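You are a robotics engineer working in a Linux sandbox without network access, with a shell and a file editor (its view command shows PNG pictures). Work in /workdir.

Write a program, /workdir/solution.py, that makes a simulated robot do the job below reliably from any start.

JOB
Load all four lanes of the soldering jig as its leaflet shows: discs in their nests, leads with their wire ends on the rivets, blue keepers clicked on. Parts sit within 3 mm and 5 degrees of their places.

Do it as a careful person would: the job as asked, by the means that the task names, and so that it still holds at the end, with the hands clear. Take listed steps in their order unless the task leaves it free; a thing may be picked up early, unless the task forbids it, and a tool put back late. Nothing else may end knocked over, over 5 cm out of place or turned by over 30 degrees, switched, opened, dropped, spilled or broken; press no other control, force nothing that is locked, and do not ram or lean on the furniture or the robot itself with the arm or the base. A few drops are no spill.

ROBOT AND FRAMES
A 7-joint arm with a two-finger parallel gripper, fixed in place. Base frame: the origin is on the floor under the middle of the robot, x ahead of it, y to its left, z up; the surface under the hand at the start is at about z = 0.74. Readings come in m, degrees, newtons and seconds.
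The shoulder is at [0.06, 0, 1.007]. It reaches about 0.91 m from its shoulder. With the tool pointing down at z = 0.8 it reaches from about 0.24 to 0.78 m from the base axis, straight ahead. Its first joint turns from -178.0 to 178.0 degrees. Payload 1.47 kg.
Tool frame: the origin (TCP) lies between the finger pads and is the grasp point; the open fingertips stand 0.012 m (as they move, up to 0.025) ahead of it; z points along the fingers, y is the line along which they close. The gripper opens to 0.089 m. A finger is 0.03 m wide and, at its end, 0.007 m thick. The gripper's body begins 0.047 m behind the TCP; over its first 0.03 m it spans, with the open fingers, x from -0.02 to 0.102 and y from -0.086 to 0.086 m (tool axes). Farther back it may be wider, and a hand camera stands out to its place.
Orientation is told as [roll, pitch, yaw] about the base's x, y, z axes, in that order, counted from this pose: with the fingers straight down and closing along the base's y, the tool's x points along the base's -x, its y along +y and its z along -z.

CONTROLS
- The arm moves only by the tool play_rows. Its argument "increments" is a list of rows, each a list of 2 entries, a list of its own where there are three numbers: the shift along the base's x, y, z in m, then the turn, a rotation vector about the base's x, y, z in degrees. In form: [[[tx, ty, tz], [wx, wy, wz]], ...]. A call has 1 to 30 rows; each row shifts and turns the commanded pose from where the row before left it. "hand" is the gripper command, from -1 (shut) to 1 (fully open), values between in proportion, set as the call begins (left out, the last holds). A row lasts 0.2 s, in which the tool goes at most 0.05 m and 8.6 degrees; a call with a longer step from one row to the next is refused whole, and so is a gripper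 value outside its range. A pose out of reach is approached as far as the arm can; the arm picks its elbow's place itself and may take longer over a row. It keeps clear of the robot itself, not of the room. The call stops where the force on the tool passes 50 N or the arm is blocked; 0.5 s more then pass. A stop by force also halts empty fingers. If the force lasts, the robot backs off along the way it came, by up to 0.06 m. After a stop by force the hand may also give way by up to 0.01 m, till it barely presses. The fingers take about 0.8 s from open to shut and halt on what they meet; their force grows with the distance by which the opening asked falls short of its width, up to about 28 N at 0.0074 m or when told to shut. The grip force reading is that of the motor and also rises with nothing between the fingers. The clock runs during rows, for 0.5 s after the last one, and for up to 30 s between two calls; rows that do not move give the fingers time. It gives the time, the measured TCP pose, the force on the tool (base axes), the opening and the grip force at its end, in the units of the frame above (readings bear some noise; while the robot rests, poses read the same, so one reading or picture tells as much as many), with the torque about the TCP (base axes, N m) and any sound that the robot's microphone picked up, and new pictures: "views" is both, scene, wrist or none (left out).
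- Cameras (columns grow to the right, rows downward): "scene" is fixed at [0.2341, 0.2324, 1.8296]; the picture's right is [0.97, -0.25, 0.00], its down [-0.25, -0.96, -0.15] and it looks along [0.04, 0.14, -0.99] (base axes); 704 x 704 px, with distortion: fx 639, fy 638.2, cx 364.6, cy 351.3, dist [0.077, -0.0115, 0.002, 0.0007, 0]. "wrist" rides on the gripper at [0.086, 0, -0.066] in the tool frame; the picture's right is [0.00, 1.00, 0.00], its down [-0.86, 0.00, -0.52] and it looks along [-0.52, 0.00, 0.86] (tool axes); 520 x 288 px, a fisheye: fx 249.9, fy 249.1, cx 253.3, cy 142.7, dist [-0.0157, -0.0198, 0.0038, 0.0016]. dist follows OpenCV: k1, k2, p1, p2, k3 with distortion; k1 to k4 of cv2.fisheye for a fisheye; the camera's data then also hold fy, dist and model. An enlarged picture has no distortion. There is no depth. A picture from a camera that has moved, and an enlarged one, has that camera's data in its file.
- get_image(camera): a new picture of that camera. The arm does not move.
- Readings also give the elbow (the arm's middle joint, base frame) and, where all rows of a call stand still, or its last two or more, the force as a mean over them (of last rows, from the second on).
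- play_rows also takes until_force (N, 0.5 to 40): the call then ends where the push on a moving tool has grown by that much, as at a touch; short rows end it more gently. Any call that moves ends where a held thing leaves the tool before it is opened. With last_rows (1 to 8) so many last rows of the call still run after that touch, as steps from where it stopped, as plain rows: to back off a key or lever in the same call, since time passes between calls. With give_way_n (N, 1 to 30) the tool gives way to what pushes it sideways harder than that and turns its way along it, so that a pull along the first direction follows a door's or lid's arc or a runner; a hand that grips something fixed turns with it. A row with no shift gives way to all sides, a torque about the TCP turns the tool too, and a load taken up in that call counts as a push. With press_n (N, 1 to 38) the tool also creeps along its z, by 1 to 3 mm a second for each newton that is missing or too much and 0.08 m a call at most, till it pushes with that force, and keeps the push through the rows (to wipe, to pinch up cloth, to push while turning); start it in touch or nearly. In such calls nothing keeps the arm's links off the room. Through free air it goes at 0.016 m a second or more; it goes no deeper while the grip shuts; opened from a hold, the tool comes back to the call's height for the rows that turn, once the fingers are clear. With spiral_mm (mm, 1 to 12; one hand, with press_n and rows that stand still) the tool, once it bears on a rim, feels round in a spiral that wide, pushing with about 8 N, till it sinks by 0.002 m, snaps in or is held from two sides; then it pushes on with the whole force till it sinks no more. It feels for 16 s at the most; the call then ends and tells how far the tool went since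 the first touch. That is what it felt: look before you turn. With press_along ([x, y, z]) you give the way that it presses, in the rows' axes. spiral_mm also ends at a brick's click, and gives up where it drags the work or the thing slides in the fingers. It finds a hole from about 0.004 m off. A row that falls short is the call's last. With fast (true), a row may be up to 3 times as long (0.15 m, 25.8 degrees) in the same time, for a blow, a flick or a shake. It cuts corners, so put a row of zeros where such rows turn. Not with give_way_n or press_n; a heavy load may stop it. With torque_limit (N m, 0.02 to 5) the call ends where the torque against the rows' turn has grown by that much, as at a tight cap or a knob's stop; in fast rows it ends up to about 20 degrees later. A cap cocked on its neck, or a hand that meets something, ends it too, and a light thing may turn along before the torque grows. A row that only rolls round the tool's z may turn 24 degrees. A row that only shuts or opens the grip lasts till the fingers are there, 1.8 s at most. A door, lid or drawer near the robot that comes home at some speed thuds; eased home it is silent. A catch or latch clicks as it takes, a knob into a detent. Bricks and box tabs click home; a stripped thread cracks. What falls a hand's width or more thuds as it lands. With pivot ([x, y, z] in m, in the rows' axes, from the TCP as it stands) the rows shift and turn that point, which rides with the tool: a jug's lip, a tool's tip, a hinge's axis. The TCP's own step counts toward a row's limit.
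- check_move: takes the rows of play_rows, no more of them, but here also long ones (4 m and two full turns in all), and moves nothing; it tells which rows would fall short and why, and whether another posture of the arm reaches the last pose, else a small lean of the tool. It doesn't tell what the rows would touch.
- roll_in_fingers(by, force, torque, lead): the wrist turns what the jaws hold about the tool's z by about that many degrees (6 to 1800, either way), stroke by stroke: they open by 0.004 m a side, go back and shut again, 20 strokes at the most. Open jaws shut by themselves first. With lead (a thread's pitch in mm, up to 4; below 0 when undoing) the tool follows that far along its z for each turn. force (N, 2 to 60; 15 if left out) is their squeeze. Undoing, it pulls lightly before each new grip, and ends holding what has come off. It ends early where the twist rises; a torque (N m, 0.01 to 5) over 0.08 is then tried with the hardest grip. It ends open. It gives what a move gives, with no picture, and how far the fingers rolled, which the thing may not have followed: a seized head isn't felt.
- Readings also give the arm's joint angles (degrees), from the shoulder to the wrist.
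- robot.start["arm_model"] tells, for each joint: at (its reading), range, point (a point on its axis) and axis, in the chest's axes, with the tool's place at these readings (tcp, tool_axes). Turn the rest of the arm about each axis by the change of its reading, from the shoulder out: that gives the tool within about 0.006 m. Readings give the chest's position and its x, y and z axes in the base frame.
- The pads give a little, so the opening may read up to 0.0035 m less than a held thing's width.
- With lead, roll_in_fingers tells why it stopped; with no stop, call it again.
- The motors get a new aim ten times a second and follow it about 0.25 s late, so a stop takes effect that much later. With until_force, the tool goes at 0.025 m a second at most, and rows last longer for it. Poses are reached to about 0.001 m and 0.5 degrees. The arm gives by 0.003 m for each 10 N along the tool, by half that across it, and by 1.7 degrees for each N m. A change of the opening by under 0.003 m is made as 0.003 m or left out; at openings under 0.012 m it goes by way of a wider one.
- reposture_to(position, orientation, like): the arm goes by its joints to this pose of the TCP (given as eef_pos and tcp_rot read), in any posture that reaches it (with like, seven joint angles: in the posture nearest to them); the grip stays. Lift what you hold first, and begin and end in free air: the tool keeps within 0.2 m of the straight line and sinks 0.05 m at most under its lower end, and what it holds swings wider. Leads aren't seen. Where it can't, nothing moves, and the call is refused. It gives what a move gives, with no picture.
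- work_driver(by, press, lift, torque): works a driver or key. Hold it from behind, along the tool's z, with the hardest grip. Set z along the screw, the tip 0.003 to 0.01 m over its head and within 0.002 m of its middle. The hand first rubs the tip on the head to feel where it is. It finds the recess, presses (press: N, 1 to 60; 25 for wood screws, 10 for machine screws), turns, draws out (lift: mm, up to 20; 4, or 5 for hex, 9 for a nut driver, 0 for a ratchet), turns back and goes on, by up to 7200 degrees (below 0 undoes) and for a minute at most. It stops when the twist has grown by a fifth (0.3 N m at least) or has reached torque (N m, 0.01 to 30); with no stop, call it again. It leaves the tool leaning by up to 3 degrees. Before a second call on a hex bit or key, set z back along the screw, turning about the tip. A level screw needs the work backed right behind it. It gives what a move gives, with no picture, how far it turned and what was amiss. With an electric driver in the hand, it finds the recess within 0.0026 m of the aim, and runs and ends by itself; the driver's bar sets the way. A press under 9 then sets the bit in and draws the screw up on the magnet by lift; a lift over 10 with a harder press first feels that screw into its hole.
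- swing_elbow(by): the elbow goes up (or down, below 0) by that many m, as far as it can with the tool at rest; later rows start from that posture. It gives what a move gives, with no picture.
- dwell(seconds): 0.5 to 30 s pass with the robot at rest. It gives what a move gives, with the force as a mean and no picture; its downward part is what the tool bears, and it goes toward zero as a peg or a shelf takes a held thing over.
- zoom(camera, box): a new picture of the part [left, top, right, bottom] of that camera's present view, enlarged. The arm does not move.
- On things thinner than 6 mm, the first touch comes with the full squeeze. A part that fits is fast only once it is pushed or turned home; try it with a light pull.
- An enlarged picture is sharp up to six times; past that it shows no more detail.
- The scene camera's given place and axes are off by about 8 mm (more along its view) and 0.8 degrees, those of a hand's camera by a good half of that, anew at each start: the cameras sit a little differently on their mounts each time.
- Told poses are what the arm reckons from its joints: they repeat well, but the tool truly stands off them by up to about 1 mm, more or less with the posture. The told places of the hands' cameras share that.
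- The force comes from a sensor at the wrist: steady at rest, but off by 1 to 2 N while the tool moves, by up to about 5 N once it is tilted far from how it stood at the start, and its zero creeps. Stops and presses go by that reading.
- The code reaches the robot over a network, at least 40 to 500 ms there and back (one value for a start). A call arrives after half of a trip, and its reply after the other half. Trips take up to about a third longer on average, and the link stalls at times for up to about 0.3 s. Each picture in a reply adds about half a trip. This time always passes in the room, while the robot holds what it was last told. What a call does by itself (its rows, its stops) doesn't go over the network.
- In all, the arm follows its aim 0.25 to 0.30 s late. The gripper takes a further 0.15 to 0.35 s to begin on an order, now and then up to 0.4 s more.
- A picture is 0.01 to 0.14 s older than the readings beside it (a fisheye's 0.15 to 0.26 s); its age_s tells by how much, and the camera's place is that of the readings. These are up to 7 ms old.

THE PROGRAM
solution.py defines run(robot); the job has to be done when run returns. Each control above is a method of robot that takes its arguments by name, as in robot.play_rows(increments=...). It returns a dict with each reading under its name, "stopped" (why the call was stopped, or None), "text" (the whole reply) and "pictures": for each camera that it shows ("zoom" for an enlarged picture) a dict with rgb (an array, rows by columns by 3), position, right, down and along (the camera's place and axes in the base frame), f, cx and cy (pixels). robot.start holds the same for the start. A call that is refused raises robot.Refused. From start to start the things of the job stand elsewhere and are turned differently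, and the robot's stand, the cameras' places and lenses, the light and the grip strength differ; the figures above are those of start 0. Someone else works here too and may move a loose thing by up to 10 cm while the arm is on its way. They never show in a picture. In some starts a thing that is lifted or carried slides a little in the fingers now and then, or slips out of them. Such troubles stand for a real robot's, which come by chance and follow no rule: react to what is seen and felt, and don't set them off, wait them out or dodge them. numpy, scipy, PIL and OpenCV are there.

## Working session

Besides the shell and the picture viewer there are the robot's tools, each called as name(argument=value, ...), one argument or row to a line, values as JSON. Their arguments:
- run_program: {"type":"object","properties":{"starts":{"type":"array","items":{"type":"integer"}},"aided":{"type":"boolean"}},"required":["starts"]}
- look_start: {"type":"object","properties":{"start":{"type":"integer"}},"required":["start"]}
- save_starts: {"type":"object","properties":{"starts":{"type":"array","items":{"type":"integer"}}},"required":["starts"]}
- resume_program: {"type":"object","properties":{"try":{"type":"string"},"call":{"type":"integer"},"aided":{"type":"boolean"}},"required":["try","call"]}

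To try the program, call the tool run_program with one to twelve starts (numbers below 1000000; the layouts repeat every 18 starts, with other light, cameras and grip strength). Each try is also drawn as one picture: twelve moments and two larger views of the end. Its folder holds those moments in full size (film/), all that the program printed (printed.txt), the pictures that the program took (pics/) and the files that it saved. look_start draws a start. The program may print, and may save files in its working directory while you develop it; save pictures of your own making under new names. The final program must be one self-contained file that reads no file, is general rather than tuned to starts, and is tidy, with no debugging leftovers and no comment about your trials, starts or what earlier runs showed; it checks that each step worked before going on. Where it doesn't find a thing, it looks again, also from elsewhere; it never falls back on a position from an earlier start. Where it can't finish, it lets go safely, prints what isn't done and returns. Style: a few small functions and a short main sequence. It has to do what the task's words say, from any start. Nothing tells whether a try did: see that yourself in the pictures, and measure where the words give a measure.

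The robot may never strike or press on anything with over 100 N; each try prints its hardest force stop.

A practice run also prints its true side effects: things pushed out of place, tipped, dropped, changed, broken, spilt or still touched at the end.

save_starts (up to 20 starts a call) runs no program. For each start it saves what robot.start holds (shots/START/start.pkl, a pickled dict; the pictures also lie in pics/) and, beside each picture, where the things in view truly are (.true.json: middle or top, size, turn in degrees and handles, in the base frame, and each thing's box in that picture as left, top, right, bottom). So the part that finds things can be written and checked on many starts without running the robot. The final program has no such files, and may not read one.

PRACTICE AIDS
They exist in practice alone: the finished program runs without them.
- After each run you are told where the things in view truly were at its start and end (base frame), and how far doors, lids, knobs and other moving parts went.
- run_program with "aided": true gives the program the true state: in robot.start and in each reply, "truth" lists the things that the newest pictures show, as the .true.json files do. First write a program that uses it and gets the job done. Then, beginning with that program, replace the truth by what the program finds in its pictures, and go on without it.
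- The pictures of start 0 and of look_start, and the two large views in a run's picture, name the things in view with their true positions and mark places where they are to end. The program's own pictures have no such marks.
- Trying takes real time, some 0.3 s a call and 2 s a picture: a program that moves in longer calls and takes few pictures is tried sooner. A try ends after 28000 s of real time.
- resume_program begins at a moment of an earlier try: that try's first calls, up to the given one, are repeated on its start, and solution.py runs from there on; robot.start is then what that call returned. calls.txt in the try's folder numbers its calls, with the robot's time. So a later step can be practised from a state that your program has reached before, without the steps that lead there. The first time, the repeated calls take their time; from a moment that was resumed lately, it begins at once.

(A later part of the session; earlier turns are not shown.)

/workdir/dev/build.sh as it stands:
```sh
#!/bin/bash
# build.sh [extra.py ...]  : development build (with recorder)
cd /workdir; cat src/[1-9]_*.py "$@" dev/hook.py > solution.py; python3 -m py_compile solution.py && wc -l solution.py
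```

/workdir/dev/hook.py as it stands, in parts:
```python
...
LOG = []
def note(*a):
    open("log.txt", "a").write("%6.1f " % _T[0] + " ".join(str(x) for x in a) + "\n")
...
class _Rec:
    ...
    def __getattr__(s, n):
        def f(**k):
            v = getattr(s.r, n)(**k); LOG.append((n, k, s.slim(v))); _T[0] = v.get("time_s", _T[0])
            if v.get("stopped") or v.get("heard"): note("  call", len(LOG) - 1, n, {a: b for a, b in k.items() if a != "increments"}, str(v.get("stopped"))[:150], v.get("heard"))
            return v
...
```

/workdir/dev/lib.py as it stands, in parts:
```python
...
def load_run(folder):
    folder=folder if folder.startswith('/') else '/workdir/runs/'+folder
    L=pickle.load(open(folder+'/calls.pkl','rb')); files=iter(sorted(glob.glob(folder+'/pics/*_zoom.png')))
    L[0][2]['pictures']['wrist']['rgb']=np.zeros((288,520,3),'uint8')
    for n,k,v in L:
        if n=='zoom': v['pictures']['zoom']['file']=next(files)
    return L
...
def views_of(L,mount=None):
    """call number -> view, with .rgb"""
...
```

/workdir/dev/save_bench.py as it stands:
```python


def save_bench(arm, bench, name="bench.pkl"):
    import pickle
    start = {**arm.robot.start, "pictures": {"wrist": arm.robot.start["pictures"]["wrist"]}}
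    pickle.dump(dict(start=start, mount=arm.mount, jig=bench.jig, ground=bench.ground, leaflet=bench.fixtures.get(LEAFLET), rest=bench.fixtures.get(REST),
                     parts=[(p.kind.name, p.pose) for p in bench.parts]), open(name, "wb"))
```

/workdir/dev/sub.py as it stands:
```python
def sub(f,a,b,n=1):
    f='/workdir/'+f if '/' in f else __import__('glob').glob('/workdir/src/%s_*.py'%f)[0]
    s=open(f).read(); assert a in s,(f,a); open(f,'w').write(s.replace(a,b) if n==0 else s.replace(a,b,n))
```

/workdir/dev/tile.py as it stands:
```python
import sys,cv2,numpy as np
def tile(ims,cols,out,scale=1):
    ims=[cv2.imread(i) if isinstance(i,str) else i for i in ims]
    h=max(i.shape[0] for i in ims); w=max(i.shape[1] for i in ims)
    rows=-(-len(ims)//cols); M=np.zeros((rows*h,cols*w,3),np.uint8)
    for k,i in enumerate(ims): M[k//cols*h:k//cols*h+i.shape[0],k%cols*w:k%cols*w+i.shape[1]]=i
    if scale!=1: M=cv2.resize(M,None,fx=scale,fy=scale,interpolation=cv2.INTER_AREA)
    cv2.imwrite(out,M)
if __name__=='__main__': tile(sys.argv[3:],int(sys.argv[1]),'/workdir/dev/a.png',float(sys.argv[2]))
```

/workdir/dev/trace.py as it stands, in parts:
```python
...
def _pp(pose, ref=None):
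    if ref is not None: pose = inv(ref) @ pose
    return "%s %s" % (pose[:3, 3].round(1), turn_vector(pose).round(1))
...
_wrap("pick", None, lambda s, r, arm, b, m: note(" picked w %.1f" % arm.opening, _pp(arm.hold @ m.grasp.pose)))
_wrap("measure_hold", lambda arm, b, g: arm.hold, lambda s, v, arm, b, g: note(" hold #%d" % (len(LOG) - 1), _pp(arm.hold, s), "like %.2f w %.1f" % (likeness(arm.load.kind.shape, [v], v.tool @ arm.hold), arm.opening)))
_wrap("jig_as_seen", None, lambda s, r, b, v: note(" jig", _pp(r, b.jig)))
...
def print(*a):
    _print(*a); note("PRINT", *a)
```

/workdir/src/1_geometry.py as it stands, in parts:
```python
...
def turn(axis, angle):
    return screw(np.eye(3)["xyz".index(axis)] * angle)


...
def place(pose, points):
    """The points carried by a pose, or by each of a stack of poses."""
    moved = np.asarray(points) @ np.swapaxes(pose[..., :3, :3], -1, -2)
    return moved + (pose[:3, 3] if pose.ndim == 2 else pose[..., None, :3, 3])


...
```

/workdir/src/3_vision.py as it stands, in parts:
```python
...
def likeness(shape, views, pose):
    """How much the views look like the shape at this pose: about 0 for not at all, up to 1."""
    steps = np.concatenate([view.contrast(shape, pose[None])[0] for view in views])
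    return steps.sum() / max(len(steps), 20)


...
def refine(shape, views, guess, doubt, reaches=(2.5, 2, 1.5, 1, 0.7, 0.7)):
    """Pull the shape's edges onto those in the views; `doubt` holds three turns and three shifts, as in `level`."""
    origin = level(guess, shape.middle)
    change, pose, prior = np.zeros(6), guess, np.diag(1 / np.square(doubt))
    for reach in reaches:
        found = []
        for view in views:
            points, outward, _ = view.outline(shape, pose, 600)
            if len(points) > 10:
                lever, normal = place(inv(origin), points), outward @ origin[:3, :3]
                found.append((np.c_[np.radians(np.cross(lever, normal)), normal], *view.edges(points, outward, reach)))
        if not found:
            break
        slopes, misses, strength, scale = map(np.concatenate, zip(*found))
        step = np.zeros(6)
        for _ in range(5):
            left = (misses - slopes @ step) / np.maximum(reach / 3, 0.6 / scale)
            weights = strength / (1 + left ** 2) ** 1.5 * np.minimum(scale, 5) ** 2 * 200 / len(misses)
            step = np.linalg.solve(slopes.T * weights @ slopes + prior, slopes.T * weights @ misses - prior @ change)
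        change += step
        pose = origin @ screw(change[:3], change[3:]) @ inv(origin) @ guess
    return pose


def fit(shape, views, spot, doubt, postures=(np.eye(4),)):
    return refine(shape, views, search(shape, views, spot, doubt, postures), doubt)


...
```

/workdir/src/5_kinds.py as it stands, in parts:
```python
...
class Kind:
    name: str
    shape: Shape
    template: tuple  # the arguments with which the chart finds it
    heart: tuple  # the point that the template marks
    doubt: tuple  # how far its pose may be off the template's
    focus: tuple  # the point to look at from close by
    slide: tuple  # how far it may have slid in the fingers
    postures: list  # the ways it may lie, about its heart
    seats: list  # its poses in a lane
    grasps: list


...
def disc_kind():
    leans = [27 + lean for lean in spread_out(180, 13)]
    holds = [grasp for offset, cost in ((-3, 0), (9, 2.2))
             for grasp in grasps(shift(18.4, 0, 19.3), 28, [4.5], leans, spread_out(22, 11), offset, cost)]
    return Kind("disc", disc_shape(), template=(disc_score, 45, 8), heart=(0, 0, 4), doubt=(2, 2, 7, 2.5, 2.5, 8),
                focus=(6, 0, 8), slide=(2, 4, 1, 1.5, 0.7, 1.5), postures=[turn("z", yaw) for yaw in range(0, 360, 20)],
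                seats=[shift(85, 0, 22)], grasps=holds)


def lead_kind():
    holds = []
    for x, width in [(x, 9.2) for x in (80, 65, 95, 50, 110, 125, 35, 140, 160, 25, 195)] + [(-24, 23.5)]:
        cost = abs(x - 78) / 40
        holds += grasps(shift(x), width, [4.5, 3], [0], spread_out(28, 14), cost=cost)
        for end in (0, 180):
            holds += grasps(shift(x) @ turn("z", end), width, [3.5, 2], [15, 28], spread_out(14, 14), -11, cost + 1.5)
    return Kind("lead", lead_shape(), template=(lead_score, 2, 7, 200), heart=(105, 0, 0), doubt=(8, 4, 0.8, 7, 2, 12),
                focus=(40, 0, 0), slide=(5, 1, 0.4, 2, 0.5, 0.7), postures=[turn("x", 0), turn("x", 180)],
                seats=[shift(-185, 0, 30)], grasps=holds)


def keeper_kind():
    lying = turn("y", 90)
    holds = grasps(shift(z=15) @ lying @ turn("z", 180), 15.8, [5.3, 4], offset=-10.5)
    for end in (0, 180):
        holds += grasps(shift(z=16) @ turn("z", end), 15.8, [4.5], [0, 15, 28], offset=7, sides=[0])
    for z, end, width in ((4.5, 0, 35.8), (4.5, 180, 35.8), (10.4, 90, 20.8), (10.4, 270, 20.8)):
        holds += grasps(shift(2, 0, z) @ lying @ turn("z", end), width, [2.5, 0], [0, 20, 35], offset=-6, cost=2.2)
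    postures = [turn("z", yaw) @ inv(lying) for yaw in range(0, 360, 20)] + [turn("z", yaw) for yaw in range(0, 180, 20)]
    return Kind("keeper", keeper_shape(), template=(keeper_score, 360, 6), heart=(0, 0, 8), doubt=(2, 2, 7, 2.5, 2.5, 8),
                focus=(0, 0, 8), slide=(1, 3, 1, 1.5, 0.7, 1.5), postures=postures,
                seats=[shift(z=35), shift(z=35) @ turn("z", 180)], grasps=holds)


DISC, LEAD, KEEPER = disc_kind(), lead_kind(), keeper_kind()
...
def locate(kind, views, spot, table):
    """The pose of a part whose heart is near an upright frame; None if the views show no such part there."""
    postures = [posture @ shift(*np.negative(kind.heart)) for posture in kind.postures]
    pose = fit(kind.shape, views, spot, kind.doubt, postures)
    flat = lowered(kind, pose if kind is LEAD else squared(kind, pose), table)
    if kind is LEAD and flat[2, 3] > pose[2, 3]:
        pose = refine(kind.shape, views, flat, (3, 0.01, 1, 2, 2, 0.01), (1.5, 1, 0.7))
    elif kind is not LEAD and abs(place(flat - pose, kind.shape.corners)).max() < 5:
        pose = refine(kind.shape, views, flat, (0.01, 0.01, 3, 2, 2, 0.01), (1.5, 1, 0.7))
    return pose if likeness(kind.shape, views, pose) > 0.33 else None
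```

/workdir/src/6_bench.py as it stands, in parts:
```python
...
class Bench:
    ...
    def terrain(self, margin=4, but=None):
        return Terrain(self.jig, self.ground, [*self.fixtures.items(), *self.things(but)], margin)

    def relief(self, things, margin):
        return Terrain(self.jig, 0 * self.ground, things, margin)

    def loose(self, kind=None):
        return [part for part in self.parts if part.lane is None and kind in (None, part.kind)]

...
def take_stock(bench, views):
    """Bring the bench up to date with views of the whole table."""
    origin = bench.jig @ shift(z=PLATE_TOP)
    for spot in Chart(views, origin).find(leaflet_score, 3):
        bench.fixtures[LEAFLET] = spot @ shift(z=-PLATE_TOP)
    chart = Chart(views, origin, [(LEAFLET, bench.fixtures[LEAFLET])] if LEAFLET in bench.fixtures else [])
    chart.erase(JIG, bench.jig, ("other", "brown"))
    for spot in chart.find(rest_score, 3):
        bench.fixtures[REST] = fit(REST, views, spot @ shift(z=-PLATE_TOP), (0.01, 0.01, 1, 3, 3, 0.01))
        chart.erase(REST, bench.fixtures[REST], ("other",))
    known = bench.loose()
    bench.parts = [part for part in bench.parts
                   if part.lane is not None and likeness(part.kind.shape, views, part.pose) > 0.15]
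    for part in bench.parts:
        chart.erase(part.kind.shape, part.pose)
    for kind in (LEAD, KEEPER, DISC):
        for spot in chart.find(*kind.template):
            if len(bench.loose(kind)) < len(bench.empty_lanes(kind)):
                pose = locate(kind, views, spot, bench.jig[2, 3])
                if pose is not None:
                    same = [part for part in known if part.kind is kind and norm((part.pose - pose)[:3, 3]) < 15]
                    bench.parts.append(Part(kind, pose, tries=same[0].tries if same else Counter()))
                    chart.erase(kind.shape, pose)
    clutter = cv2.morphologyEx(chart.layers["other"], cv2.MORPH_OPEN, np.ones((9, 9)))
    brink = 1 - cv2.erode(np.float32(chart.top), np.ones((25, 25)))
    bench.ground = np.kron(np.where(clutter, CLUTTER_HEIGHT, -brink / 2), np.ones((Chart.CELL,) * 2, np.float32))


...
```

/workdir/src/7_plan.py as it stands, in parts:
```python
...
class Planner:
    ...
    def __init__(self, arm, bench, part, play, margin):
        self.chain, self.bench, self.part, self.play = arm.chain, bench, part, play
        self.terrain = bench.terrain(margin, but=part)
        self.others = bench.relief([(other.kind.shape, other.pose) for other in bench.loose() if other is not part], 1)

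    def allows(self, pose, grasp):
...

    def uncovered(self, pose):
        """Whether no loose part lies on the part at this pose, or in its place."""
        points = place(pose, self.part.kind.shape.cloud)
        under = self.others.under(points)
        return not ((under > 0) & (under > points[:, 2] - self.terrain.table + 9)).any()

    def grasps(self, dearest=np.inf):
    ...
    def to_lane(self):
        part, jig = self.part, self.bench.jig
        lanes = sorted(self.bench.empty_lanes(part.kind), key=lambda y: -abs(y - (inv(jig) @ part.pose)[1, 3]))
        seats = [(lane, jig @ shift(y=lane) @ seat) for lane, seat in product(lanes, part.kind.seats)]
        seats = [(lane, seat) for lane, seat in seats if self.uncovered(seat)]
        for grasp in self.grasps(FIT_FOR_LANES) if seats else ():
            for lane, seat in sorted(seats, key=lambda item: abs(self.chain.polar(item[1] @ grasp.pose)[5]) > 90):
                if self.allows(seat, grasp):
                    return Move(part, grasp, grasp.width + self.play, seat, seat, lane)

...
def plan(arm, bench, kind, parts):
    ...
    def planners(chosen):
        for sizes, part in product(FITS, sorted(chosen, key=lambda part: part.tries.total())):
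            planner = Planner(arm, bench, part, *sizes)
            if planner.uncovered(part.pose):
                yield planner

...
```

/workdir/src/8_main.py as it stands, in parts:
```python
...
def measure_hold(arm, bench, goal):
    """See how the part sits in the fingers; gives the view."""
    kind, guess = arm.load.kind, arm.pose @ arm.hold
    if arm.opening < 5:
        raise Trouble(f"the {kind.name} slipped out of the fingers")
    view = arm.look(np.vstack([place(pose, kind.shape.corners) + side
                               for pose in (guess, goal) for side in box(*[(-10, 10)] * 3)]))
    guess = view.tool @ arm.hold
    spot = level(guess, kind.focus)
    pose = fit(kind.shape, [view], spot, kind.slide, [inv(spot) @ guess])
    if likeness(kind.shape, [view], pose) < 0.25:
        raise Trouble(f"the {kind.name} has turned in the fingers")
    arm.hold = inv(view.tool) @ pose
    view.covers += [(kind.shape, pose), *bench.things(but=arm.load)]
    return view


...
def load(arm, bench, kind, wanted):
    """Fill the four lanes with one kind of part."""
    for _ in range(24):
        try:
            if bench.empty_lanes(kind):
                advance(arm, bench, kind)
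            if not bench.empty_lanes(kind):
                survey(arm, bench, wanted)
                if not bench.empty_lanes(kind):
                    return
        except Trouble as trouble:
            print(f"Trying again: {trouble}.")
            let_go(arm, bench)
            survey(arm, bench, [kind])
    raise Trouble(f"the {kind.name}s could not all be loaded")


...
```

run_program(
  starts=[7,14],
)

```text
start 7: the program ran to its end; ended at 1591 s after 749 calls; force stops 0; side effects: none; picture: runs/013_start7/film.png
truly, at the start (base frame, m): black holder disc middle [0.564, -0.187, 0.751], turned -140.0 degrees; straight holder lead middle [0.378, 0.248, 0.766], turned -89.0 degrees; black holder disc middle [0.687, -0.281, 0.751], turned -55.0 degrees; straight holder lead middle [0.379, 0.206, 0.766], turned -89.0 degrees; black holder disc middle [0.379, -0.318, 0.751], turned -35.0 degrees; straight holder lead middle [0.38, 0.164, 0.766], turned -89.0 degrees; black holder disc middle [0.455, -0.287, 0.751], turned -143.0 degrees; straight holder lead middle [0.371, 0.0, 0.757], turned -23.0 degrees; blue keeper middle [0.462, -0.215, 0.747], turned 158.0 degrees; blue keeper middle [0.243, -0.239, 0.747], turned 69.0 degrees; blue keeper middle [0.53, -0.256, 0.747], turned 111.0 degrees; blue keeper middle [0.373, -0.235, 0.747], turned -135.0 degrees; leaflet middle [0.746, 0.041, 0.873], turned -89.0 degrees; lead rest middle [0.344, 0.184, 0.754], turned -89.0 degrees
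truly, at the end (base frame, m): black holder disc middle [0.56, -0.071, 0.773], turned 179.0 degrees; straight holder lead middle [0.399, 0.034, 0.77], turned -90.0 degrees; black holder disc middle [0.56, -0.122, 0.773], turned 179.0 degrees; straight holder lead middle [0.399, -0.071, 0.77], turned -90.0 degrees; black holder disc middle [0.56, 0.033, 0.773], turned 180.0 degrees; straight holder lead middle [0.399, -0.019, 0.776], turned -90.0 degrees; black holder disc middle [0.56, -0.018, 0.773], turned 178.0 degrees; straight holder lead middle [0.371, 0.0, 0.757], turned -23.0 degrees; blue keeper middle [0.462, -0.215, 0.747], turned 158.0 degrees; blue keeper middle [0.243, -0.239, 0.747], turned 69.0 degrees; blue keeper middle [0.53, -0.256, 0.747], turned 111.0 degrees; blue keeper middle [0.373, -0.235, 0.747], turned -135.0 degrees
Trying again: the fingers did not shut squarely on the disc.
Trying again: the lead is 6.7 mm and 11.0 degrees off its place.
Trying again: no lead can be taken to a lane.
Trying again: the lead is 6.0 mm and 11.9 degrees off its place.
Trying again: the lead is 0.3 mm and 6.2 degrees off its place.
Trying again: the lead is 5.8 mm and 9.2 degrees off its place.
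Trying again: the lead is 6.4 mm and 8.3 degrees off its place.
Trying again: the lead is 7.1 mm and 10.4 degrees off its place.
Trying again: the lead is 0.5 mm and 8.9 degrees off its place.
Trying again: the lead is 5.8 mm and 8.8 degrees off its place.
Trying again: the lead is 0.9 mm and 7.4 degrees off its place.
Trying again: the lead is 6.3 mm and 9.3 degrees off its place.
Trying again: the lead is 6.5 mm and 10.0 degrees off its place.
Trying again: the lead is 8.1 mm and 14.6 degrees off its place.
Trying again: the lead is 6.6 mm and 8.0 degrees off its place.
Trying again: the lead is 9.6 mm and 9.8 degrees off its place.
Trying again: the lead is 6.1 mm and 12.1 degrees off its place.
Trying again: the lead is 1.1 mm and 12.5 degrees off its place.
Trying again: the lead is 6.5 mm and 7.2 degrees off its place.
Trying again: the lead has slid too far in the fingers.
Trying again: the lead is 6.2 mm and 10.2 degrees off its place.
Trying again: no lead can be taken to a lane.
Trying again: the lead is 6.5 mm and 7.9 degrees off its place.
Trying again: the lead is 0.8 mm and 11.2 degrees off its place.
Trying again: the lead is 0.6 mm and 6.3 degrees off its place.
Traceback (most recent call last):
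  File "solution.py", line 1265, in run
    try: _run(_Rec(robot))
         ~~~~^^^^^^^^^^^^^
  File "solution.py", line 1208, in run
    load(arm, bench, LEAD, [KEEPER])
    ~~~~^^^^^^^^^^^^^^^^^^^^^^^^^^^^
  File "solution.py", line 1200, in load
    raise Trouble(f"the {kind.name}s could not all be loaded")
<run_path>.Trouble: the leads could not all be loaded

sim 1591 cpu 376 calls 750 pics 250

start 14: the program ran to its end; ended at 1369 s after 748 calls; force stops 0; side effects: none; picture: runs/013_start14/film.png
truly, at the start (base frame, m): black holder disc middle [0.399, 0.057, 0.751], turned 65.0 degrees; straight holder lead middle [0.147, 0.57, 0.766], turned -44.0 degrees; black holder disc middle [0.724, 0.376, 0.751], turned -5.0 degrees; straight holder lead middle [0.106, 0.654, 0.747], turned -48.0 degrees; black holder disc middle [0.615, 0.407, 0.751], turned 108.0 degrees; straight holder lead middle [0.208, 0.512, 0.766], turned -44.0 degrees; black holder disc middle [0.531, 0.291, 0.751], turned 19.0 degrees; straight holder lead middle [0.238, 0.482, 0.766], turned -44.0 degrees; blue keeper middle [0.367, 0.107, 0.747], turned 100.0 degrees; blue keeper middle [0.414, 0.202, 0.747], turned 146.0 degrees; blue keeper middle [0.611, 0.252, 0.747], turned -157.0 degrees; blue keeper middle [0.476, 0.246, 0.747], turned -46.0 degrees
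truly, at the end (base frame, m): black holder disc middle [0.408, 0.525, 0.773], turned -134.0 degrees; straight holder lead middle [0.366, 0.336, 0.776], turned -45.0 degrees; black holder disc middle [0.518, 0.415, 0.773], turned -133.0 degrees; straight holder lead middle [0.295, 0.412, 0.77], turned -45.0 degrees; black holder disc middle [0.482, 0.452, 0.773], turned -132.0 degrees; straight holder lead middle [0.404, 0.3, 0.776], turned -45.0 degrees; black holder disc middle [0.446, 0.489, 0.773], turned -133.0 degrees; straight holder lead middle [0.333, 0.377, 0.776], turned -45.0 degrees; blue keeper middle [0.367, 0.107, 0.747], turned 100.0 degrees; blue keeper middle [0.414, 0.202, 0.747], turned 146.0 degrees; blue keeper middle [0.611, 0.252, 0.747], turned -157.0 degrees; blue keeper middle [0.476, 0.246, 0.747], turned -46.0 degrees
Trying again: the fingers did not shut squarely on the disc.
Trying again: the lead is 10.1 mm and 8.9 degrees off its place.
Trying again: the lead is 6.5 mm and 10.1 degrees off its place.
Trying again: the lead is 0.7 mm and 7.1 degrees off its place.
Trying again: the lead is 9.9 mm and 4.6 degrees off its place.
Trying again: the lead is 5.4 mm and 9.5 degrees off its place.
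Trying again: the lead is 7.2 mm and 4.3 degrees off its place.
Trying again: the lead is 1.2 mm and 6.3 degrees off its place.
Trying again: the lead is 6.0 mm and 6.9 degrees off its place.
Trying again: the lead is 7.0 mm and 5.8 degrees off its place.
Trying again: the lead is 6.8 mm and 9.5 degrees off its place.
Trying again: the lead is 9.2 mm and 11.6 degrees off its place.
Trying again: no lead can be taken to a lane.
Trying again: the lead is 0.5 mm and 5.3 degrees off its place.
Trying again: the lead is 6.8 mm and 8.8 degrees off its place.
Trying again: the lead is 7.8 mm and 9.3 degrees off its place.
Trying again: the lead is 7.2 mm and 3.1 degrees off its place.
Trying again: no lead can be taken to a lane.
Trying again: the lead is 20.1 mm and 173.9 degrees off its place.
Trying again: the lead is 7.8 mm and 13.5 degrees off its place.
Trying again: the lead is 6.7 mm and 13.8 degrees off its place.
Trying again: the lead is 7.9 mm and 10.3 degrees off its place.
Trying again: no lead can be taken to a lane.
Trying again: the lead is 7.9 mm and 170.9 degrees off its place.
Traceback (most recent call last):
  File "solution.py", line 1265, in run
    try: _run(_Rec(robot))
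         ~~~~^^^^^^^^^^^^^
  File "solution.py", line 1208, in run
    load(arm, bench, LEAD, [KEEPER])
    ~~~~^^^^^^^^^^^^^^^^^^^^^^^^^^^^
  File "solution.py", line 1200, in load
    raise Trouble(f"the {kind.name}s could not all be loaded")
<run_path>.Trouble: the leads could not all be loaded

sim 1369 cpu 364 calls 749 pics 248
```

```bash
cd /workdir; head -c 9000 runs/013_start7/log.txt | cut -c1-170
```

```text
  36.1 SURVEY #18 llllkkkkdddd
  63.5  examine #23 [0.7 0.5 0. ] [-0.  -0.   0.1] like 0.64
  63.5 MOVE disc c0.0 o14 lane 78 pick [ 442   -5   27 -170] put [510  -2 -27  -4] from [ -90 -274    0] to [84 78]
  74.1  picked w 28.2 [0.5 0.  0.3] [-0.1  0.   0. ]
  87.2  hold #31 [-0.7 -0.8 -1. ] [ 0.   0.2 -0.4] like 0.63 w 28.2
  87.2  jig [ 0.2 -0.4 -0.1] [ 0.   0.  -0.1]
  99.0  examine #39 [ 0.6 -0.   0.4] [-0.2 -0.5 -0.1] like 0.65
  99.0  jig [ 0.5 -0.6 -0.1] [-0.1 -0.1  0. ]
  99.0  seat [0.1 0.5 0.6] [-0.1 -0.5 -0.1]
 107.5  examine #43 [-1.  -0.3  0. ] [-0.   0.   0.9] like 0.73
 107.5 MOVE disc c0.0 o14 lane 26 pick [491  26  -8  72] put [509   1 -27   2] from [ -20 -245    0] to [85 25]
 118.0  picked w 28.2 [-0. -0.  0.] [ 0.1 -0.1  0.1]
 122.6  hold #50 [ 0.  -0.8 -1.2] [-0.8  2.5 -0.3] like 0.67 w 28.2
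 122.6  jig [ 0.2 -0.4 -0.1] [0.  0.  0.1]
 134.8  examine #58 [ 0.1 -0.2  1. ] [-0.2 -0.8 -0.6] like 0.64
 134.8  jig [ 0.2 -0.8  0.2] [-0.  -0.1  0.1]
 134.8  seat [-0.   0.5  0.7] [-0.2 -0.7 -0.7]
 142.7  examine #62 [-0.5 -0.5 -0. ] [-0.   0.   0.6] like 0.74
 142.7 MOVE disc c0.0 o14 lane -26 pick [542  23 -14  60] put [514   4 -27   8] from [  88 -145    0] to [ 85 -26]
 152.3  picked w 28.2 [ 0.1 -0.   0.2] [ 0.1  0.  -0.1]
 155.9  hold #69 [ 0.2 -0.7 -0.9] [-0.2  0.1 -0.6] like 0.63 w 28.2
 155.9  jig [ 0.  -0.7  0.1] [0. 0. 0.]
 167.6  examine #77 [-0.2 -0.3  0.5] [-0.4 -0.4 -0.2] like 0.65
 167.6  jig [ 0.1 -0.9 -0.1] [-0.  -0.1  0.1]
 167.6  seat [-0.4  0.5  0.5] [-0.4 -0.4 -0.3]
 178.3  examine #81 [ 0.6  0.6 -0. ] [ 0.  -0.   0.1] like 0.73
 178.3 MOVE disc c1.3 o14 lane None pick [672   1   1 148] put [596   0  -1   0] from [ 216 -239    0] to [ 112 -189]
 188.9 PRINT Trying again: the fingers did not shut squarely on the disc.
 207.0 SURVEY #95 DDDllllkkkkd
 229.2  examine #99 [-0.7  1.1  0. ] [ 0.   0.  -0.4] like 0.63
 229.2 MOVE disc c4.7 o14 lane None pick [720   8  -8 -50] put [ 550   -1  -11 -102] from [ 271 -228    0] to [ 100 -152]
 239.8  picked w 28.2 [-0.2  0.   0.1] [ 0.1 -0.2 -0.1]
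 244.9  hold #106 [-1.3  0.8  0.1] [0.2 1.4 0.6] like 0.72 w 28.2
 262.1  examine #115 [-0.   0.2  0. ] [ 0.  -0.  -0.6] like 0.73
 262.1 MOVE disc c0.0 o14 lane -78 pick [552  26  -6  78] put [524   6 -26  14] from [ 100 -152    0] to [ 85 -78]
 271.7  picked w 28.2 [ 0.2 -0.  -0.4] [-0.1  0.   0.2]
 275.7  hold #122 [-0.4 -0.8 -0.9] [ 0.1  2.6 -0.3] like 0.67 w 28.2
 275.7  jig [-0.3 -0.3 -0.7] [ 0.1  0.1 -0.5]
 279.5   call 124 play_rows {'until_force': 3} stopped in row 5: the force on the tool changed by as much as was asked; the commanded pose now lies on the row's line, as 
 287.4  examine #130 [-0.6 -0.6  0.1] [-0.3 -0.  -0.1] like 0.65
 287.4  jig [-0.2 -1.2 -0.3] [ 0.  -0.1  0.1]
 287.4  seat [-0.5  0.5  0.3] [-0.3  0.  -0.2]
 300.5 SURVEY #137 DDDDllllkkkk
 321.8  examine #141 [0.7 0.4 0.5] [10.5  0.  -0.2] like 0.59
 321.8 MOVE lead c0.1 o14 lane -78 pick [377   4  -3 -40] put [331   0   0  22] from [-205  291   26] to [-185  -78]
 331.3  picked w 9.3 [-0.5  0.   0.8] [ 0.1 -0.1  0.1]
 336.5  hold #148 [-2.  -1.1 -2.3] [-3.2  0.1  0.2] like 0.65 w 9.3
 336.5  jig [-0.1 -0.8 -0.1] [-0.  -0.  -0.1]
 339.8   call 150 play_rows {'until_force': 3} stopped in row 5: the force on the tool changed by as much as was asked; the commanded pose now lies on the row's line, as 
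 347.9  examine #156 [ 2.4  0.  11.2] [10.6  2.5 -0.5] like 0.45
 347.9  jig [-0.3 -0.2  0.1] [-0. -0. -0.]
 347.9  seat [ 2.8  0.1 11.2] [10.7  2.6 -0.4]
 347.9 PRINT Trying again: the lead is 6.7 mm and 11.0 degrees off its place.
 362.4 SURVEY #164 DDDDllllkkkk
 385.6  examine #168 [4.5 0.1 0.3] [171.3   0.2  -0.2] like 0.54
 385.6 PRINT Trying again: no lead can be taken to a lane.
 397.7 SURVEY #176 DDDDllllkkkk
 415.1  examine #180 [ 0.2 -0.3  0.7] [5.6 0.6 0.3] like 0.60
 415.1 MOVE lead c0.1 o14 lane -26 pick [351   5  -3 -34] put [315   0   0  13] from [-205  249   25] to [-185  -25]
 425.0  picked w 9.3 [-0.5  0.   0.4] [ 0.1  0.1 -0.1]
 429.4  hold #187 [ 2.2 -1.2 -0.1] [-1.9  0.5  0.2] like 0.57 w 9.3
 429.4  jig [ 0.1 -0.4 -0.2] [ 0.   0.  -0.1]
 432.5   call 189 play_rows {'until_force': 3} stopped in row 4: the force on the tool changed by as much as was asked; the commanded pose now lies on the row's line, as 
 440.7  examine #195 [ 1.8 -0.2 10.4] [11.5  2.6 -0.2] like 0.49
 440.7  jig [-0.1 -0.3 -0.2] [-0.  -0.  -0.1]
 440.7  seat [ 2.  -0.1 10.7] [11.6  2.6 -0.2]
 440.7 PRINT Trying again: the lead is 6.0 mm and 11.9 degrees off its place.
 454.9 SURVEY #203 DDDDllllkkkk
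 474.4  examine #207 [ 0.  -0.3  0.4] [-9.6  0.6  0.3] like 0.67
 474.4 MOVE lead c0.1 o14 lane 26 pick [331  -5   3 -29] put [308   0   0   4] from [-204  207   25] to [-185   25]
 484.1  picked w 9.3 [0.4 0.  0.4] [-0.  -0.   0.1]
 487.9  hold #214 [ 0.3 -1.3 -0.6] [1.7 0.6 0.3] like 0.55 w 9.3
 487.9  jig [ 0.2 -0.4  0. ] [-0.1  0.  -0. ]
 491.6   call 216 play_rows {'until_force': 3} stopped in row 5: the force on the tool changed by as much as was asked; the commanded pose now lies on the row's line, as 
 499.9  examine #222 [-0.   0.5  0.3] [ 6.2  0.2 -0.2] like 0.50
 499.9  jig [ 0.  -0.2 -0.2] [-0. -0. -0.]
 499.9  seat [-0.1  0.5  0.5] [ 6.2  0.2 -0.2]
 499.9 PRINT Trying again: the lead is 0.3 mm and 6.2 degrees off its place.
 513.6 SURVEY #230 DDDDllllkkkk
 531.4  examine #234 [-0.1 -0.8 -2.4] [-1.1 -0.4  0.1] like 0.46
 531.4 MOVE lead c0.3 o14 lane 78 pick [301   3   3  14] put [294   0   0  -6] from [-186  -26   40] to [-185   78]
 541.1  picked w 9.3 [-1.1  0.   0.9] [ 0.  -0.2  0. ]
 544.1  hold #241 [ 0.6 -1.1 -0.8] [4.1 0.3 0.2] like 0.56 w 9.3
 544.1  jig [ 0.1 -0.4 -0.2] [ 0. -0. -0.]
 547.2   call 243 play_rows {'until_force': 3} stopped in row 4: the force on the tool changed by as much as was asked; the commanded pose now lies on the row's line, as 
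 555.5  examine #249 [-0.7 -0.2 10.3] [ 8.7  2.6 -0.4] like 0.59
 555.5  jig [ 0.1 -0.1 -0.3] [-0. -0.  0.]
 555.5  seat [-0.7 -0.  10.8] [ 8.8  2.6 -0.5]
 555.5 PRINT Trying again: the lead is 5.8 mm and 9.2 degrees off its place.
 568.6 SURVEY #257 DDDDllllkkkk
 586.9  examine #261 [-1.6 -0.5 -4.4] [ 7.7 -1.2  0. ] like 0.45
 586.9 MOVE lead c0.8 o14 lane -26 pick [322  13   1   4] put [330   0   0  13] from [-186   26   28] to [-185  -25]
 597.0  picked w 9.6 [ 0.2  0.  -0.1] [-0.1 -0.3 -0.1]
 599.6  hold #268 [ 4.8 -1.5  2.1] [3.2 1.9 0.3] like 0.46 w 9.6
 599.6  jig [ 0.1 -0.8 -0. ] [ 0.1 -0.  -0.1]
 602.9   call 270 play_rows {'until_force': 3} stopped in row 4: the force on the tool changed by as much as was asked; the commanded pose now lies on the row's line, as 
 611.2  examine #276 [-2.7 -0.2 10.8] [-7.9  2.6 -0.2] like 0.54
 611.2  jig [-0.3 -0.5  0. ] [-0. -0. -0.]
 611.2  seat [-2.3  0.2 10.9] [-7.9  2.6 -0.1]
 611.2 PRINT Trying again: the lead is 6.4 mm and 8.3 degrees off its place.
 625.2 SURVEY #284 DDDDllllkkkk
 642.1  examine #288 [0.6 0.5 1.4] [ 8.1  1.2 -0.7] like 0.44
 642.1 MOVE lead c0.3 o14 lane 26 pick [322   8   6  23] put [293   0   0   4] from [-182  -78   41] to [-185   25]
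 652.1  picked w 9.6 [-0.2  0.   0.4] [0.2 0.2 0.3]
 655.2  hold #295 [ 2.7 -1.8  0.2] [-4.3  0.4  0.6] like 0.31 w 9.6
 655.2  jig [ 0.2 -0.9 -0.4] [-0.  -0.  -0.1]
 658.3   call 297 play_rows {'until_force': 3} stopped in row 4: the force on the tool changed by as much as was asked; the commanded pose now lies on the row's line, as 
 666.5  examine #303 [-2.8 -0.2 10.8] [-10.2   2.4  -0.1] like 0.55
 666.5  jig [-0.1 -0.7 -0.3] [-0.  -0.  -0.1]
 666.5  seat [-2.8  0.2 11.2] [-10.1   2.4  -0. ]
 666.5 PRINT Trying again: the lead is 7.1 mm and 10.4 degrees off its place.
 680.3 SURVEY #311 DDDDllllkkkk
 698.8  examine #315 [0.4 0.  0.4] [-11.4   0.9  -0.3] like 0.48
 698.8 MOVE lead c0.4 o14 lane -78 pick [306 -10   2   3] put [331   0   0  22] from [-187   25   41] to [-185  -78]
 708.7  picked w 9.3 [0.2 0.  0.4] [ 0.1  0.2 -0. ]
 711.7  hold #322 [ 0.5 -1.4 -0.4] [11.   1.2  0.2] like 0.49 w 9.3
 711.7  jig [-0.1  0.3 -0. ] [-0.   0.   0.2]
 715.5   call 324 play_rows {'until_force': 3} stopped in row 5: the force on the tool changed by as much as was asked; the commanded pose now lies on the row's line, as 
 723.8  examine #330 [-0.8  0.2 -0.1] [ 8.9  0.1 -0.3] like 0.53
 723.8  jig [-0.3 -0.3 -0.1] [-0. -0. -0.]
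 723.8  seat [-0.4  0.3  0.1] [ 8.9  0.1 -0.3]
 723.8 PRINT Trying again: the lead is 0.5 mm and 8.9 degrees off its place.
 738.1 SURVEY #338 DDDDllllkkkk
 756.4  examine #342 [-0.2  0.4  0.1] [-6.5  0.9 -0.5] like 0.47
 756.4 MOVE lead c0.3 o14 lane 26 pick [299  -3   2  14] put [293   0   0   4] from [-187  -25   40] to [-185   25]
 766.0  picked w 9.3 [ 0.2  0.  -0.2] [ 0.2 -0.  -0.1]
 768.6  hold #349 [ 2.2 -1.3  0.5] [-2.2  1.2  0.2]
```

```bash
cd /workdir; cat >> dev/lib.py <<'E'
def pic(run,call):
    return f'/workdir/runs/{run}/pics/%03d_zoom.png'%call
E
ls runs/013_start7/pics | grep png | sed -n 28,50p | tr '\n' ' '; python3 - <<'E'
exec(open('/workdir/dev/lib.py').read())
L=load_run('013_start7'); a,V=views_of(L[:200]); print(list(V)[-22:])
tile([V[k].rgb[:,:,::-1] for k in (139,141,148,154,156,187)],3,'/workdir/dev/a.png',1)
E
```

```text
103_zoom.png 115_zoom.png 116_zoom.png 118_zoom.png 119_zoom.png 122_zoom.png 124_zoom.png 132_zoom.png 140_zoom.png 142_zoom.png 150_zoom.png 156_zoom.png 158_zoom.png 162_zoom.png 163_zoom.png 165_zoom.png 166_zoom.png 169_zoom.png 171_zoom.png 179_zoom.png 185_zoom.png 187_zoom.png 192_zoom.png [137, 139, 141, 148, 154, 156, 160, 161, 163, 164, 166, 168, 172, 173, 175, 176, 178, 180, 187, 193, 195, 199]
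```

View /workdir/dev/a.png

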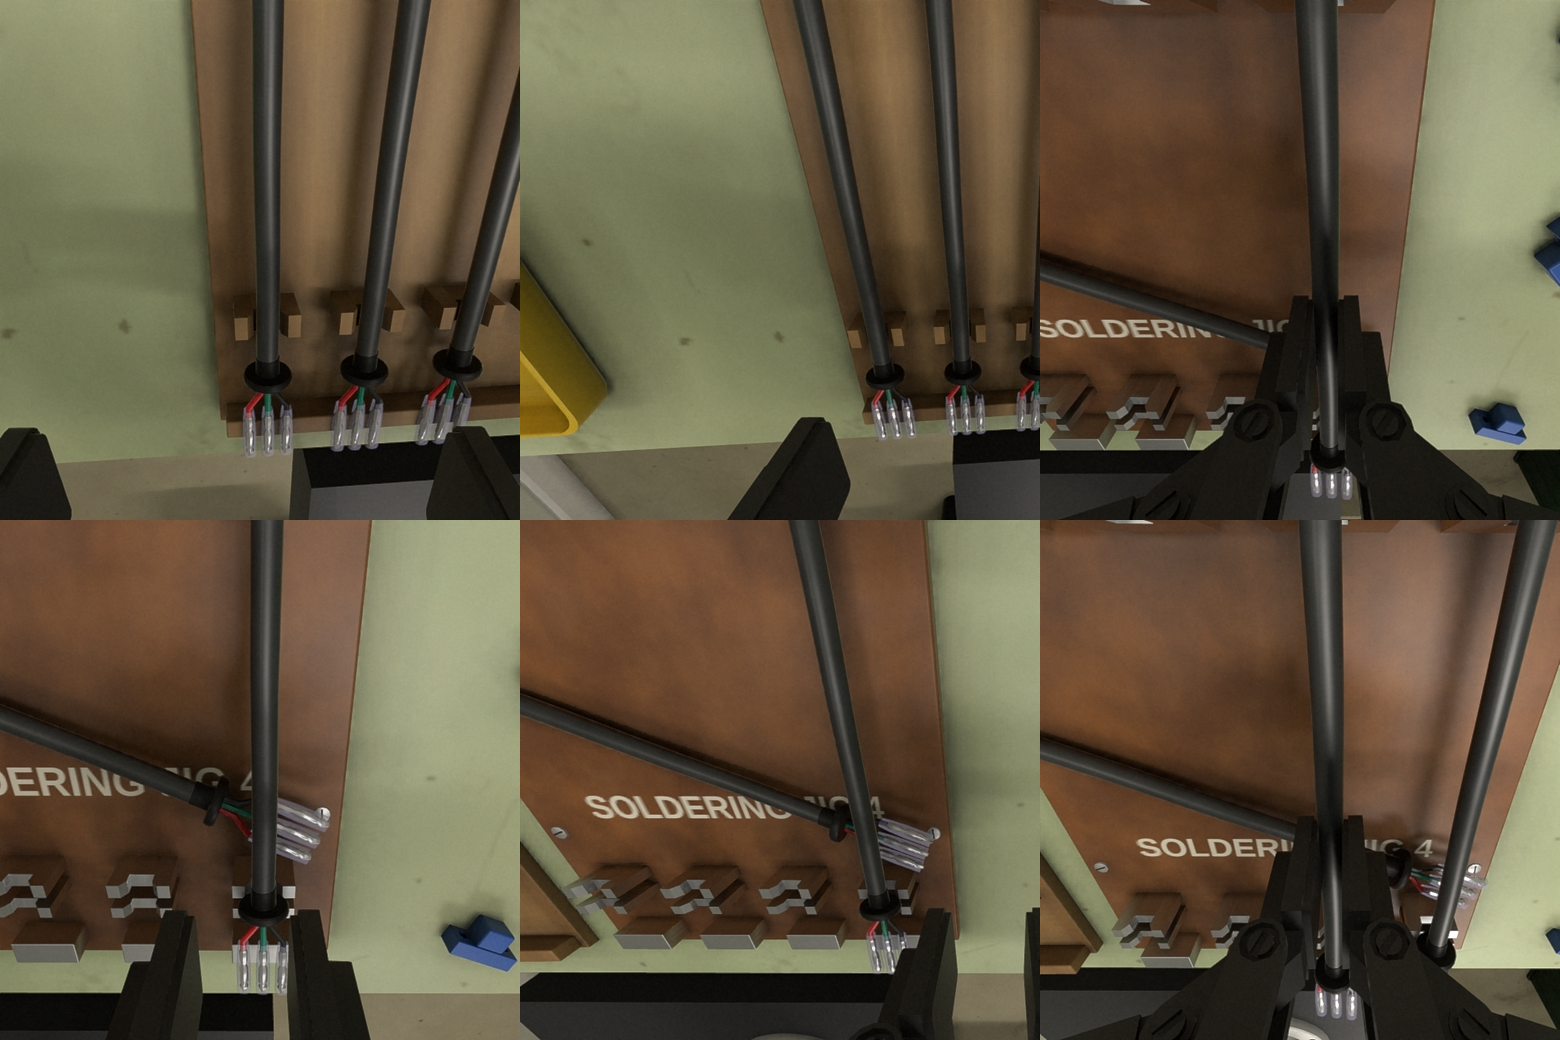

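```bash
cd /workdir; grep -B3 -A4 squarely runs/013_start14/log.txt | cut -c1-150; python3 - <<'E'
exec(open('/workdir/dev/lib.py').read())
L=load_run('013_start7')
for i in range(80,89):
    n,k,v=L[i]
    if n!='zoom': print(i,n,len(k.get('increments',[])),{a:b for a,b in k.items() if a!='increments'},v['time_s'],v['eef_pos'],v['ft_force'],v['width'],v['joint angles'][6])
print(np.array(L[0][2]['arm_model']['range']).T)
a,V=views_of(L[:102]); ks=[k for k in V if 78<k<101]; print(ks)
tile([V[k].rgb[:,:,::-1] for k in (79,81,97,99)],4,'/workdir/dev/a.png',.7)
E
```

```text
 122.4  seat [ 0.8 -0.1  0.4] [-0.8 -0.4 -0.3]
 130.6  examine #62 [-0.1 -0.3 -0. ] [-0.  -0.  -0.5] like 0.79
 130.6 MOVE disc c0.7 o14 lane -26 pick [ 685  -13    4 -107] put [632   0 -14  -2] from [ 151 -149    0] to [ 85 -26]
 139.1 PRINT Trying again: the fingers did not shut squarely on the disc.
 150.7 SURVEY #75 DDllllkkkkdd
 171.5  examine #79 [-0.7 -0.4  0. ] [ 0. -0. -1.] like 0.42
 171.5 MOVE disc c4.8 o14 lane None pick [ 709   22  -16 -104] put [ 521   -2  -27 -162] from [ 166 -223    0] to [  -7 -217]
 181.3  picked w 27.9 [-0.2  0.  -0. ] [-0.1 -0.  -0.2]
80 play_rows 8 {} 178.3 [0.6334, -0.3265, 0.8406] [0.0, 0.2, -0.2] 0.0419 -168.1
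82 play_rows 1 {'hand': -0.0561797752808989} 181.2 [0.6335, -0.3265, 0.8407] [0.1, 0.2, -0.3] 0.0419 -168.1
83 play_rows 8 {} 183.6 [0.6762, -0.266, 0.8016] [0.0, 0.1, 0.0] 0.0419 -161.4
84 play_rows 5 {'until_force': 4} 185.4 [0.6772, -0.2664, 0.7793] [0.2, 0.3, -0.1] 0.0419 -161.6
85 play_rows 1 {'hand': -1.0} 187.1 [0.6769, -0.2663, 0.7797] [0.3, 0.4, 0.0] 0.0 -161.6
86 play_rows 1 {'hand': -0.0561797752808989} 188.9 [0.6769, -0.2663, 0.7796] [0.4, 0.4, -0.2] 0.0419 -161.6
87 play_rows 3 {} 190.3 [0.6768, -0.2664, 0.8198] [0.2, 0.0, -0.4] 0.0419 -161.6
88 play_rows 1 {'hand': 1.0} 191.8 [0.677, -0.2662, 0.82] [0.3, 0.0, -0.6] 0.089 -161.5
[[-175. -116. -175.   -3. -175.  -95. -175.]
 [ 175.  118.  175.  181.  175.  178.  175.]]
[79, 81, 91, 92, 94, 95, 97, 99]
```

View /workdir/dev/a.png

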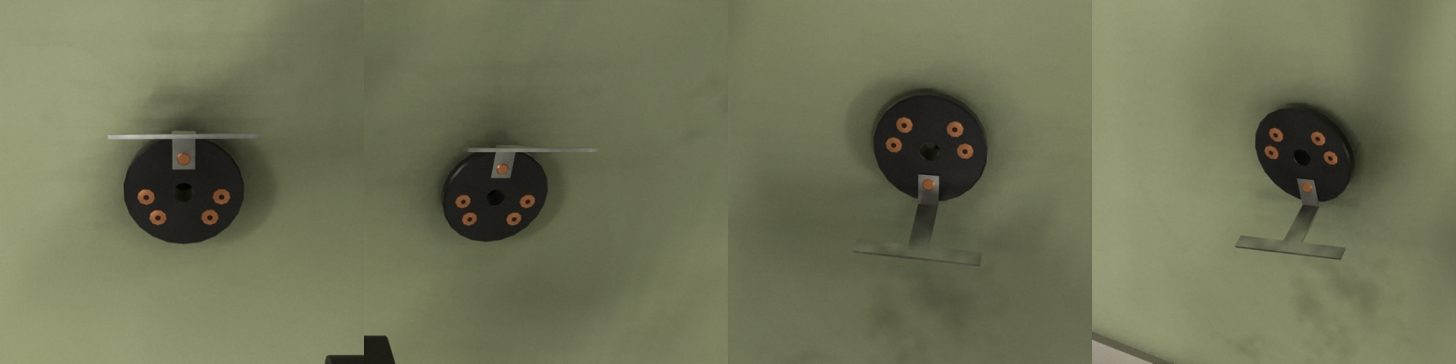

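```bash
cd /workdir; python3 - <<'E'
exec(open('/workdir/dev/sub.py').read())
sub('5','''    slide: tuple  # how far it may have slid in the fingers
''','''    slide: tuple  # how far it may have slid in the fingers
    steady: tuple  # how far it may seem to be off in the fingers if it has not slid
''')
sub('5','slide=(2, 4, 1, 1.5, 0.7, 1.5), ','slide=(2, 4, 1, 1.5, 0.7, 1.5), steady=(0, 0, 1, 1, 1, 1), ')
sub('5','doubt=(8, 4, 0.8, 7, 2, 12)','doubt=(0, 4, 0.8, 7, 2, 12)')
sub('5','slide=(5, 1, 0.4, 2, 0.5, 0.7), ','slide=(0, 2, 0.4, 2, 0.5, 0.7), steady=(0, 0, 1, 0, 1, 0), ')
sub('5','slide=(1, 3, 1, 1.5, 0.7, 1.5), ','slide=(1, 3, 1, 1.5, 0.7, 1.5), steady=(0, 0, 1, 1, 1, 1), ')
sub('5','''    if kind is LEAD and flat[2, 3] > pose[2, 3]:
        pose = refine(kind.shape, views, flat, (3, 0.01, 1, 2, 2, 0.01), (1.5, 1, 0.7))
    elif kind is not LEAD and abs(place(flat - pose, kind.shape.corners)).max() < 5:
        pose = refine(kind.shape, views, flat, (0.01, 0.01, 3, 2, 2, 0.01), (1.5, 1, 0.7))
''','''    if flat[2, 3] > pose[2, 3] if kind is LEAD else abs(place(flat - pose, kind.shape.corners)).max() < 5:
        pose = refine(kind.shape, views, flat, (0, 0, 3, 2, 2, 0), (1.5, 1, 0.7))
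    if kind is LEAD:
        pose = max(pose, pose @ turn("x", 180), key=lambda either: likeness(kind.shape, views, either))
''')
sub('3','np.diag(1 / np.square(doubt))','np.diag(1 / (np.square(doubt) + 1e-8))')
sub('6','(0.01, 0.01, 1, 3, 3, 0.01)','(0, 0, 1, 3, 3, 0)')
sub('7','''        self.others = bench.relief([(other.kind.shape, other.pose) for other in bench.loose() if other is not part], 1)
''','''        self.others = [(other.kind.shape, other.pose) for other in bench.loose() if other is not part]
''')
sub('7','''    def uncovered(self, pose):
        """Whether no loose part lies on the part at this pose, or in its place."""
        points = place(pose, self.part.kind.shape.cloud)
        under = self.others.under(points)
        return not ((under > 0) & (under > points[:, 2] - self.terrain.table + 9)).any()
''','''    def covered(self):
        """Whether a loose part lies on the part."""
        points = self.part.points
        return (self.bench.relief(self.others, 1).under(points) > points[:, 2] - self.terrain.table + 9).any()
''')
sub('7','''        seats = [(lane, seat) for lane, seat in seats if self.uncovered(seat)]
''','''        taken = self.bench.relief(self.others, 6)
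        seats = [(lane, seat) for lane, seat in seats if not taken.under(place(seat, part.kind.shape.cloud)).any()]
''')
sub('7','if planner.uncovered(part.pose):','if not planner.covered():')
sub('8','''    pose = fit(kind.shape, [view], spot, kind.slide, [inv(spot) @ guess])
    if likeness(kind.shape, [view], pose) < 0.25:
''','''    steady = refine(kind.shape, [view], guess, kind.steady)
    slid = fit(kind.shape, [view], spot, kind.slide, [inv(spot) @ guess])
    pose = slid if likeness(kind.shape, [view], slid) > likeness(kind.shape, [view], steady) + 0.1 else steady
    note("  steady", _pp(steady, guess), "%.2f" % likeness(kind.shape, [view], steady), "slid", _pp(slid, guess), "%.2f" % likeness(kind.shape, [view], slid))
    if likeness(kind.shape, [view], pose) < 0.25:
''')
sub('8','for _ in range(24):','for _ in range(14):')
sub('dev/trace.py','''note(" hold #%d" % (len(LOG) - 1), _pp(arm.hold, s), "like %.2f w %.1f" % (likeness(arm.load.kind.shape, [v], v.tool @ arm.hold), arm.opening))''','''note(" hold #%d" % (len(LOG) - 1), _pp(arm.hold, s), "w %.1f" % arm.opening)''')
sub('dev/hook.py','''str(v.get("stopped"))[:150]''','''str(v.get("stopped"))[:40], v.get("eef_pos"), v.get("ft_force")''')
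E
dev/build.sh dev/save_bench.py dev/trace.py
```

```text
1272 solution.py
```

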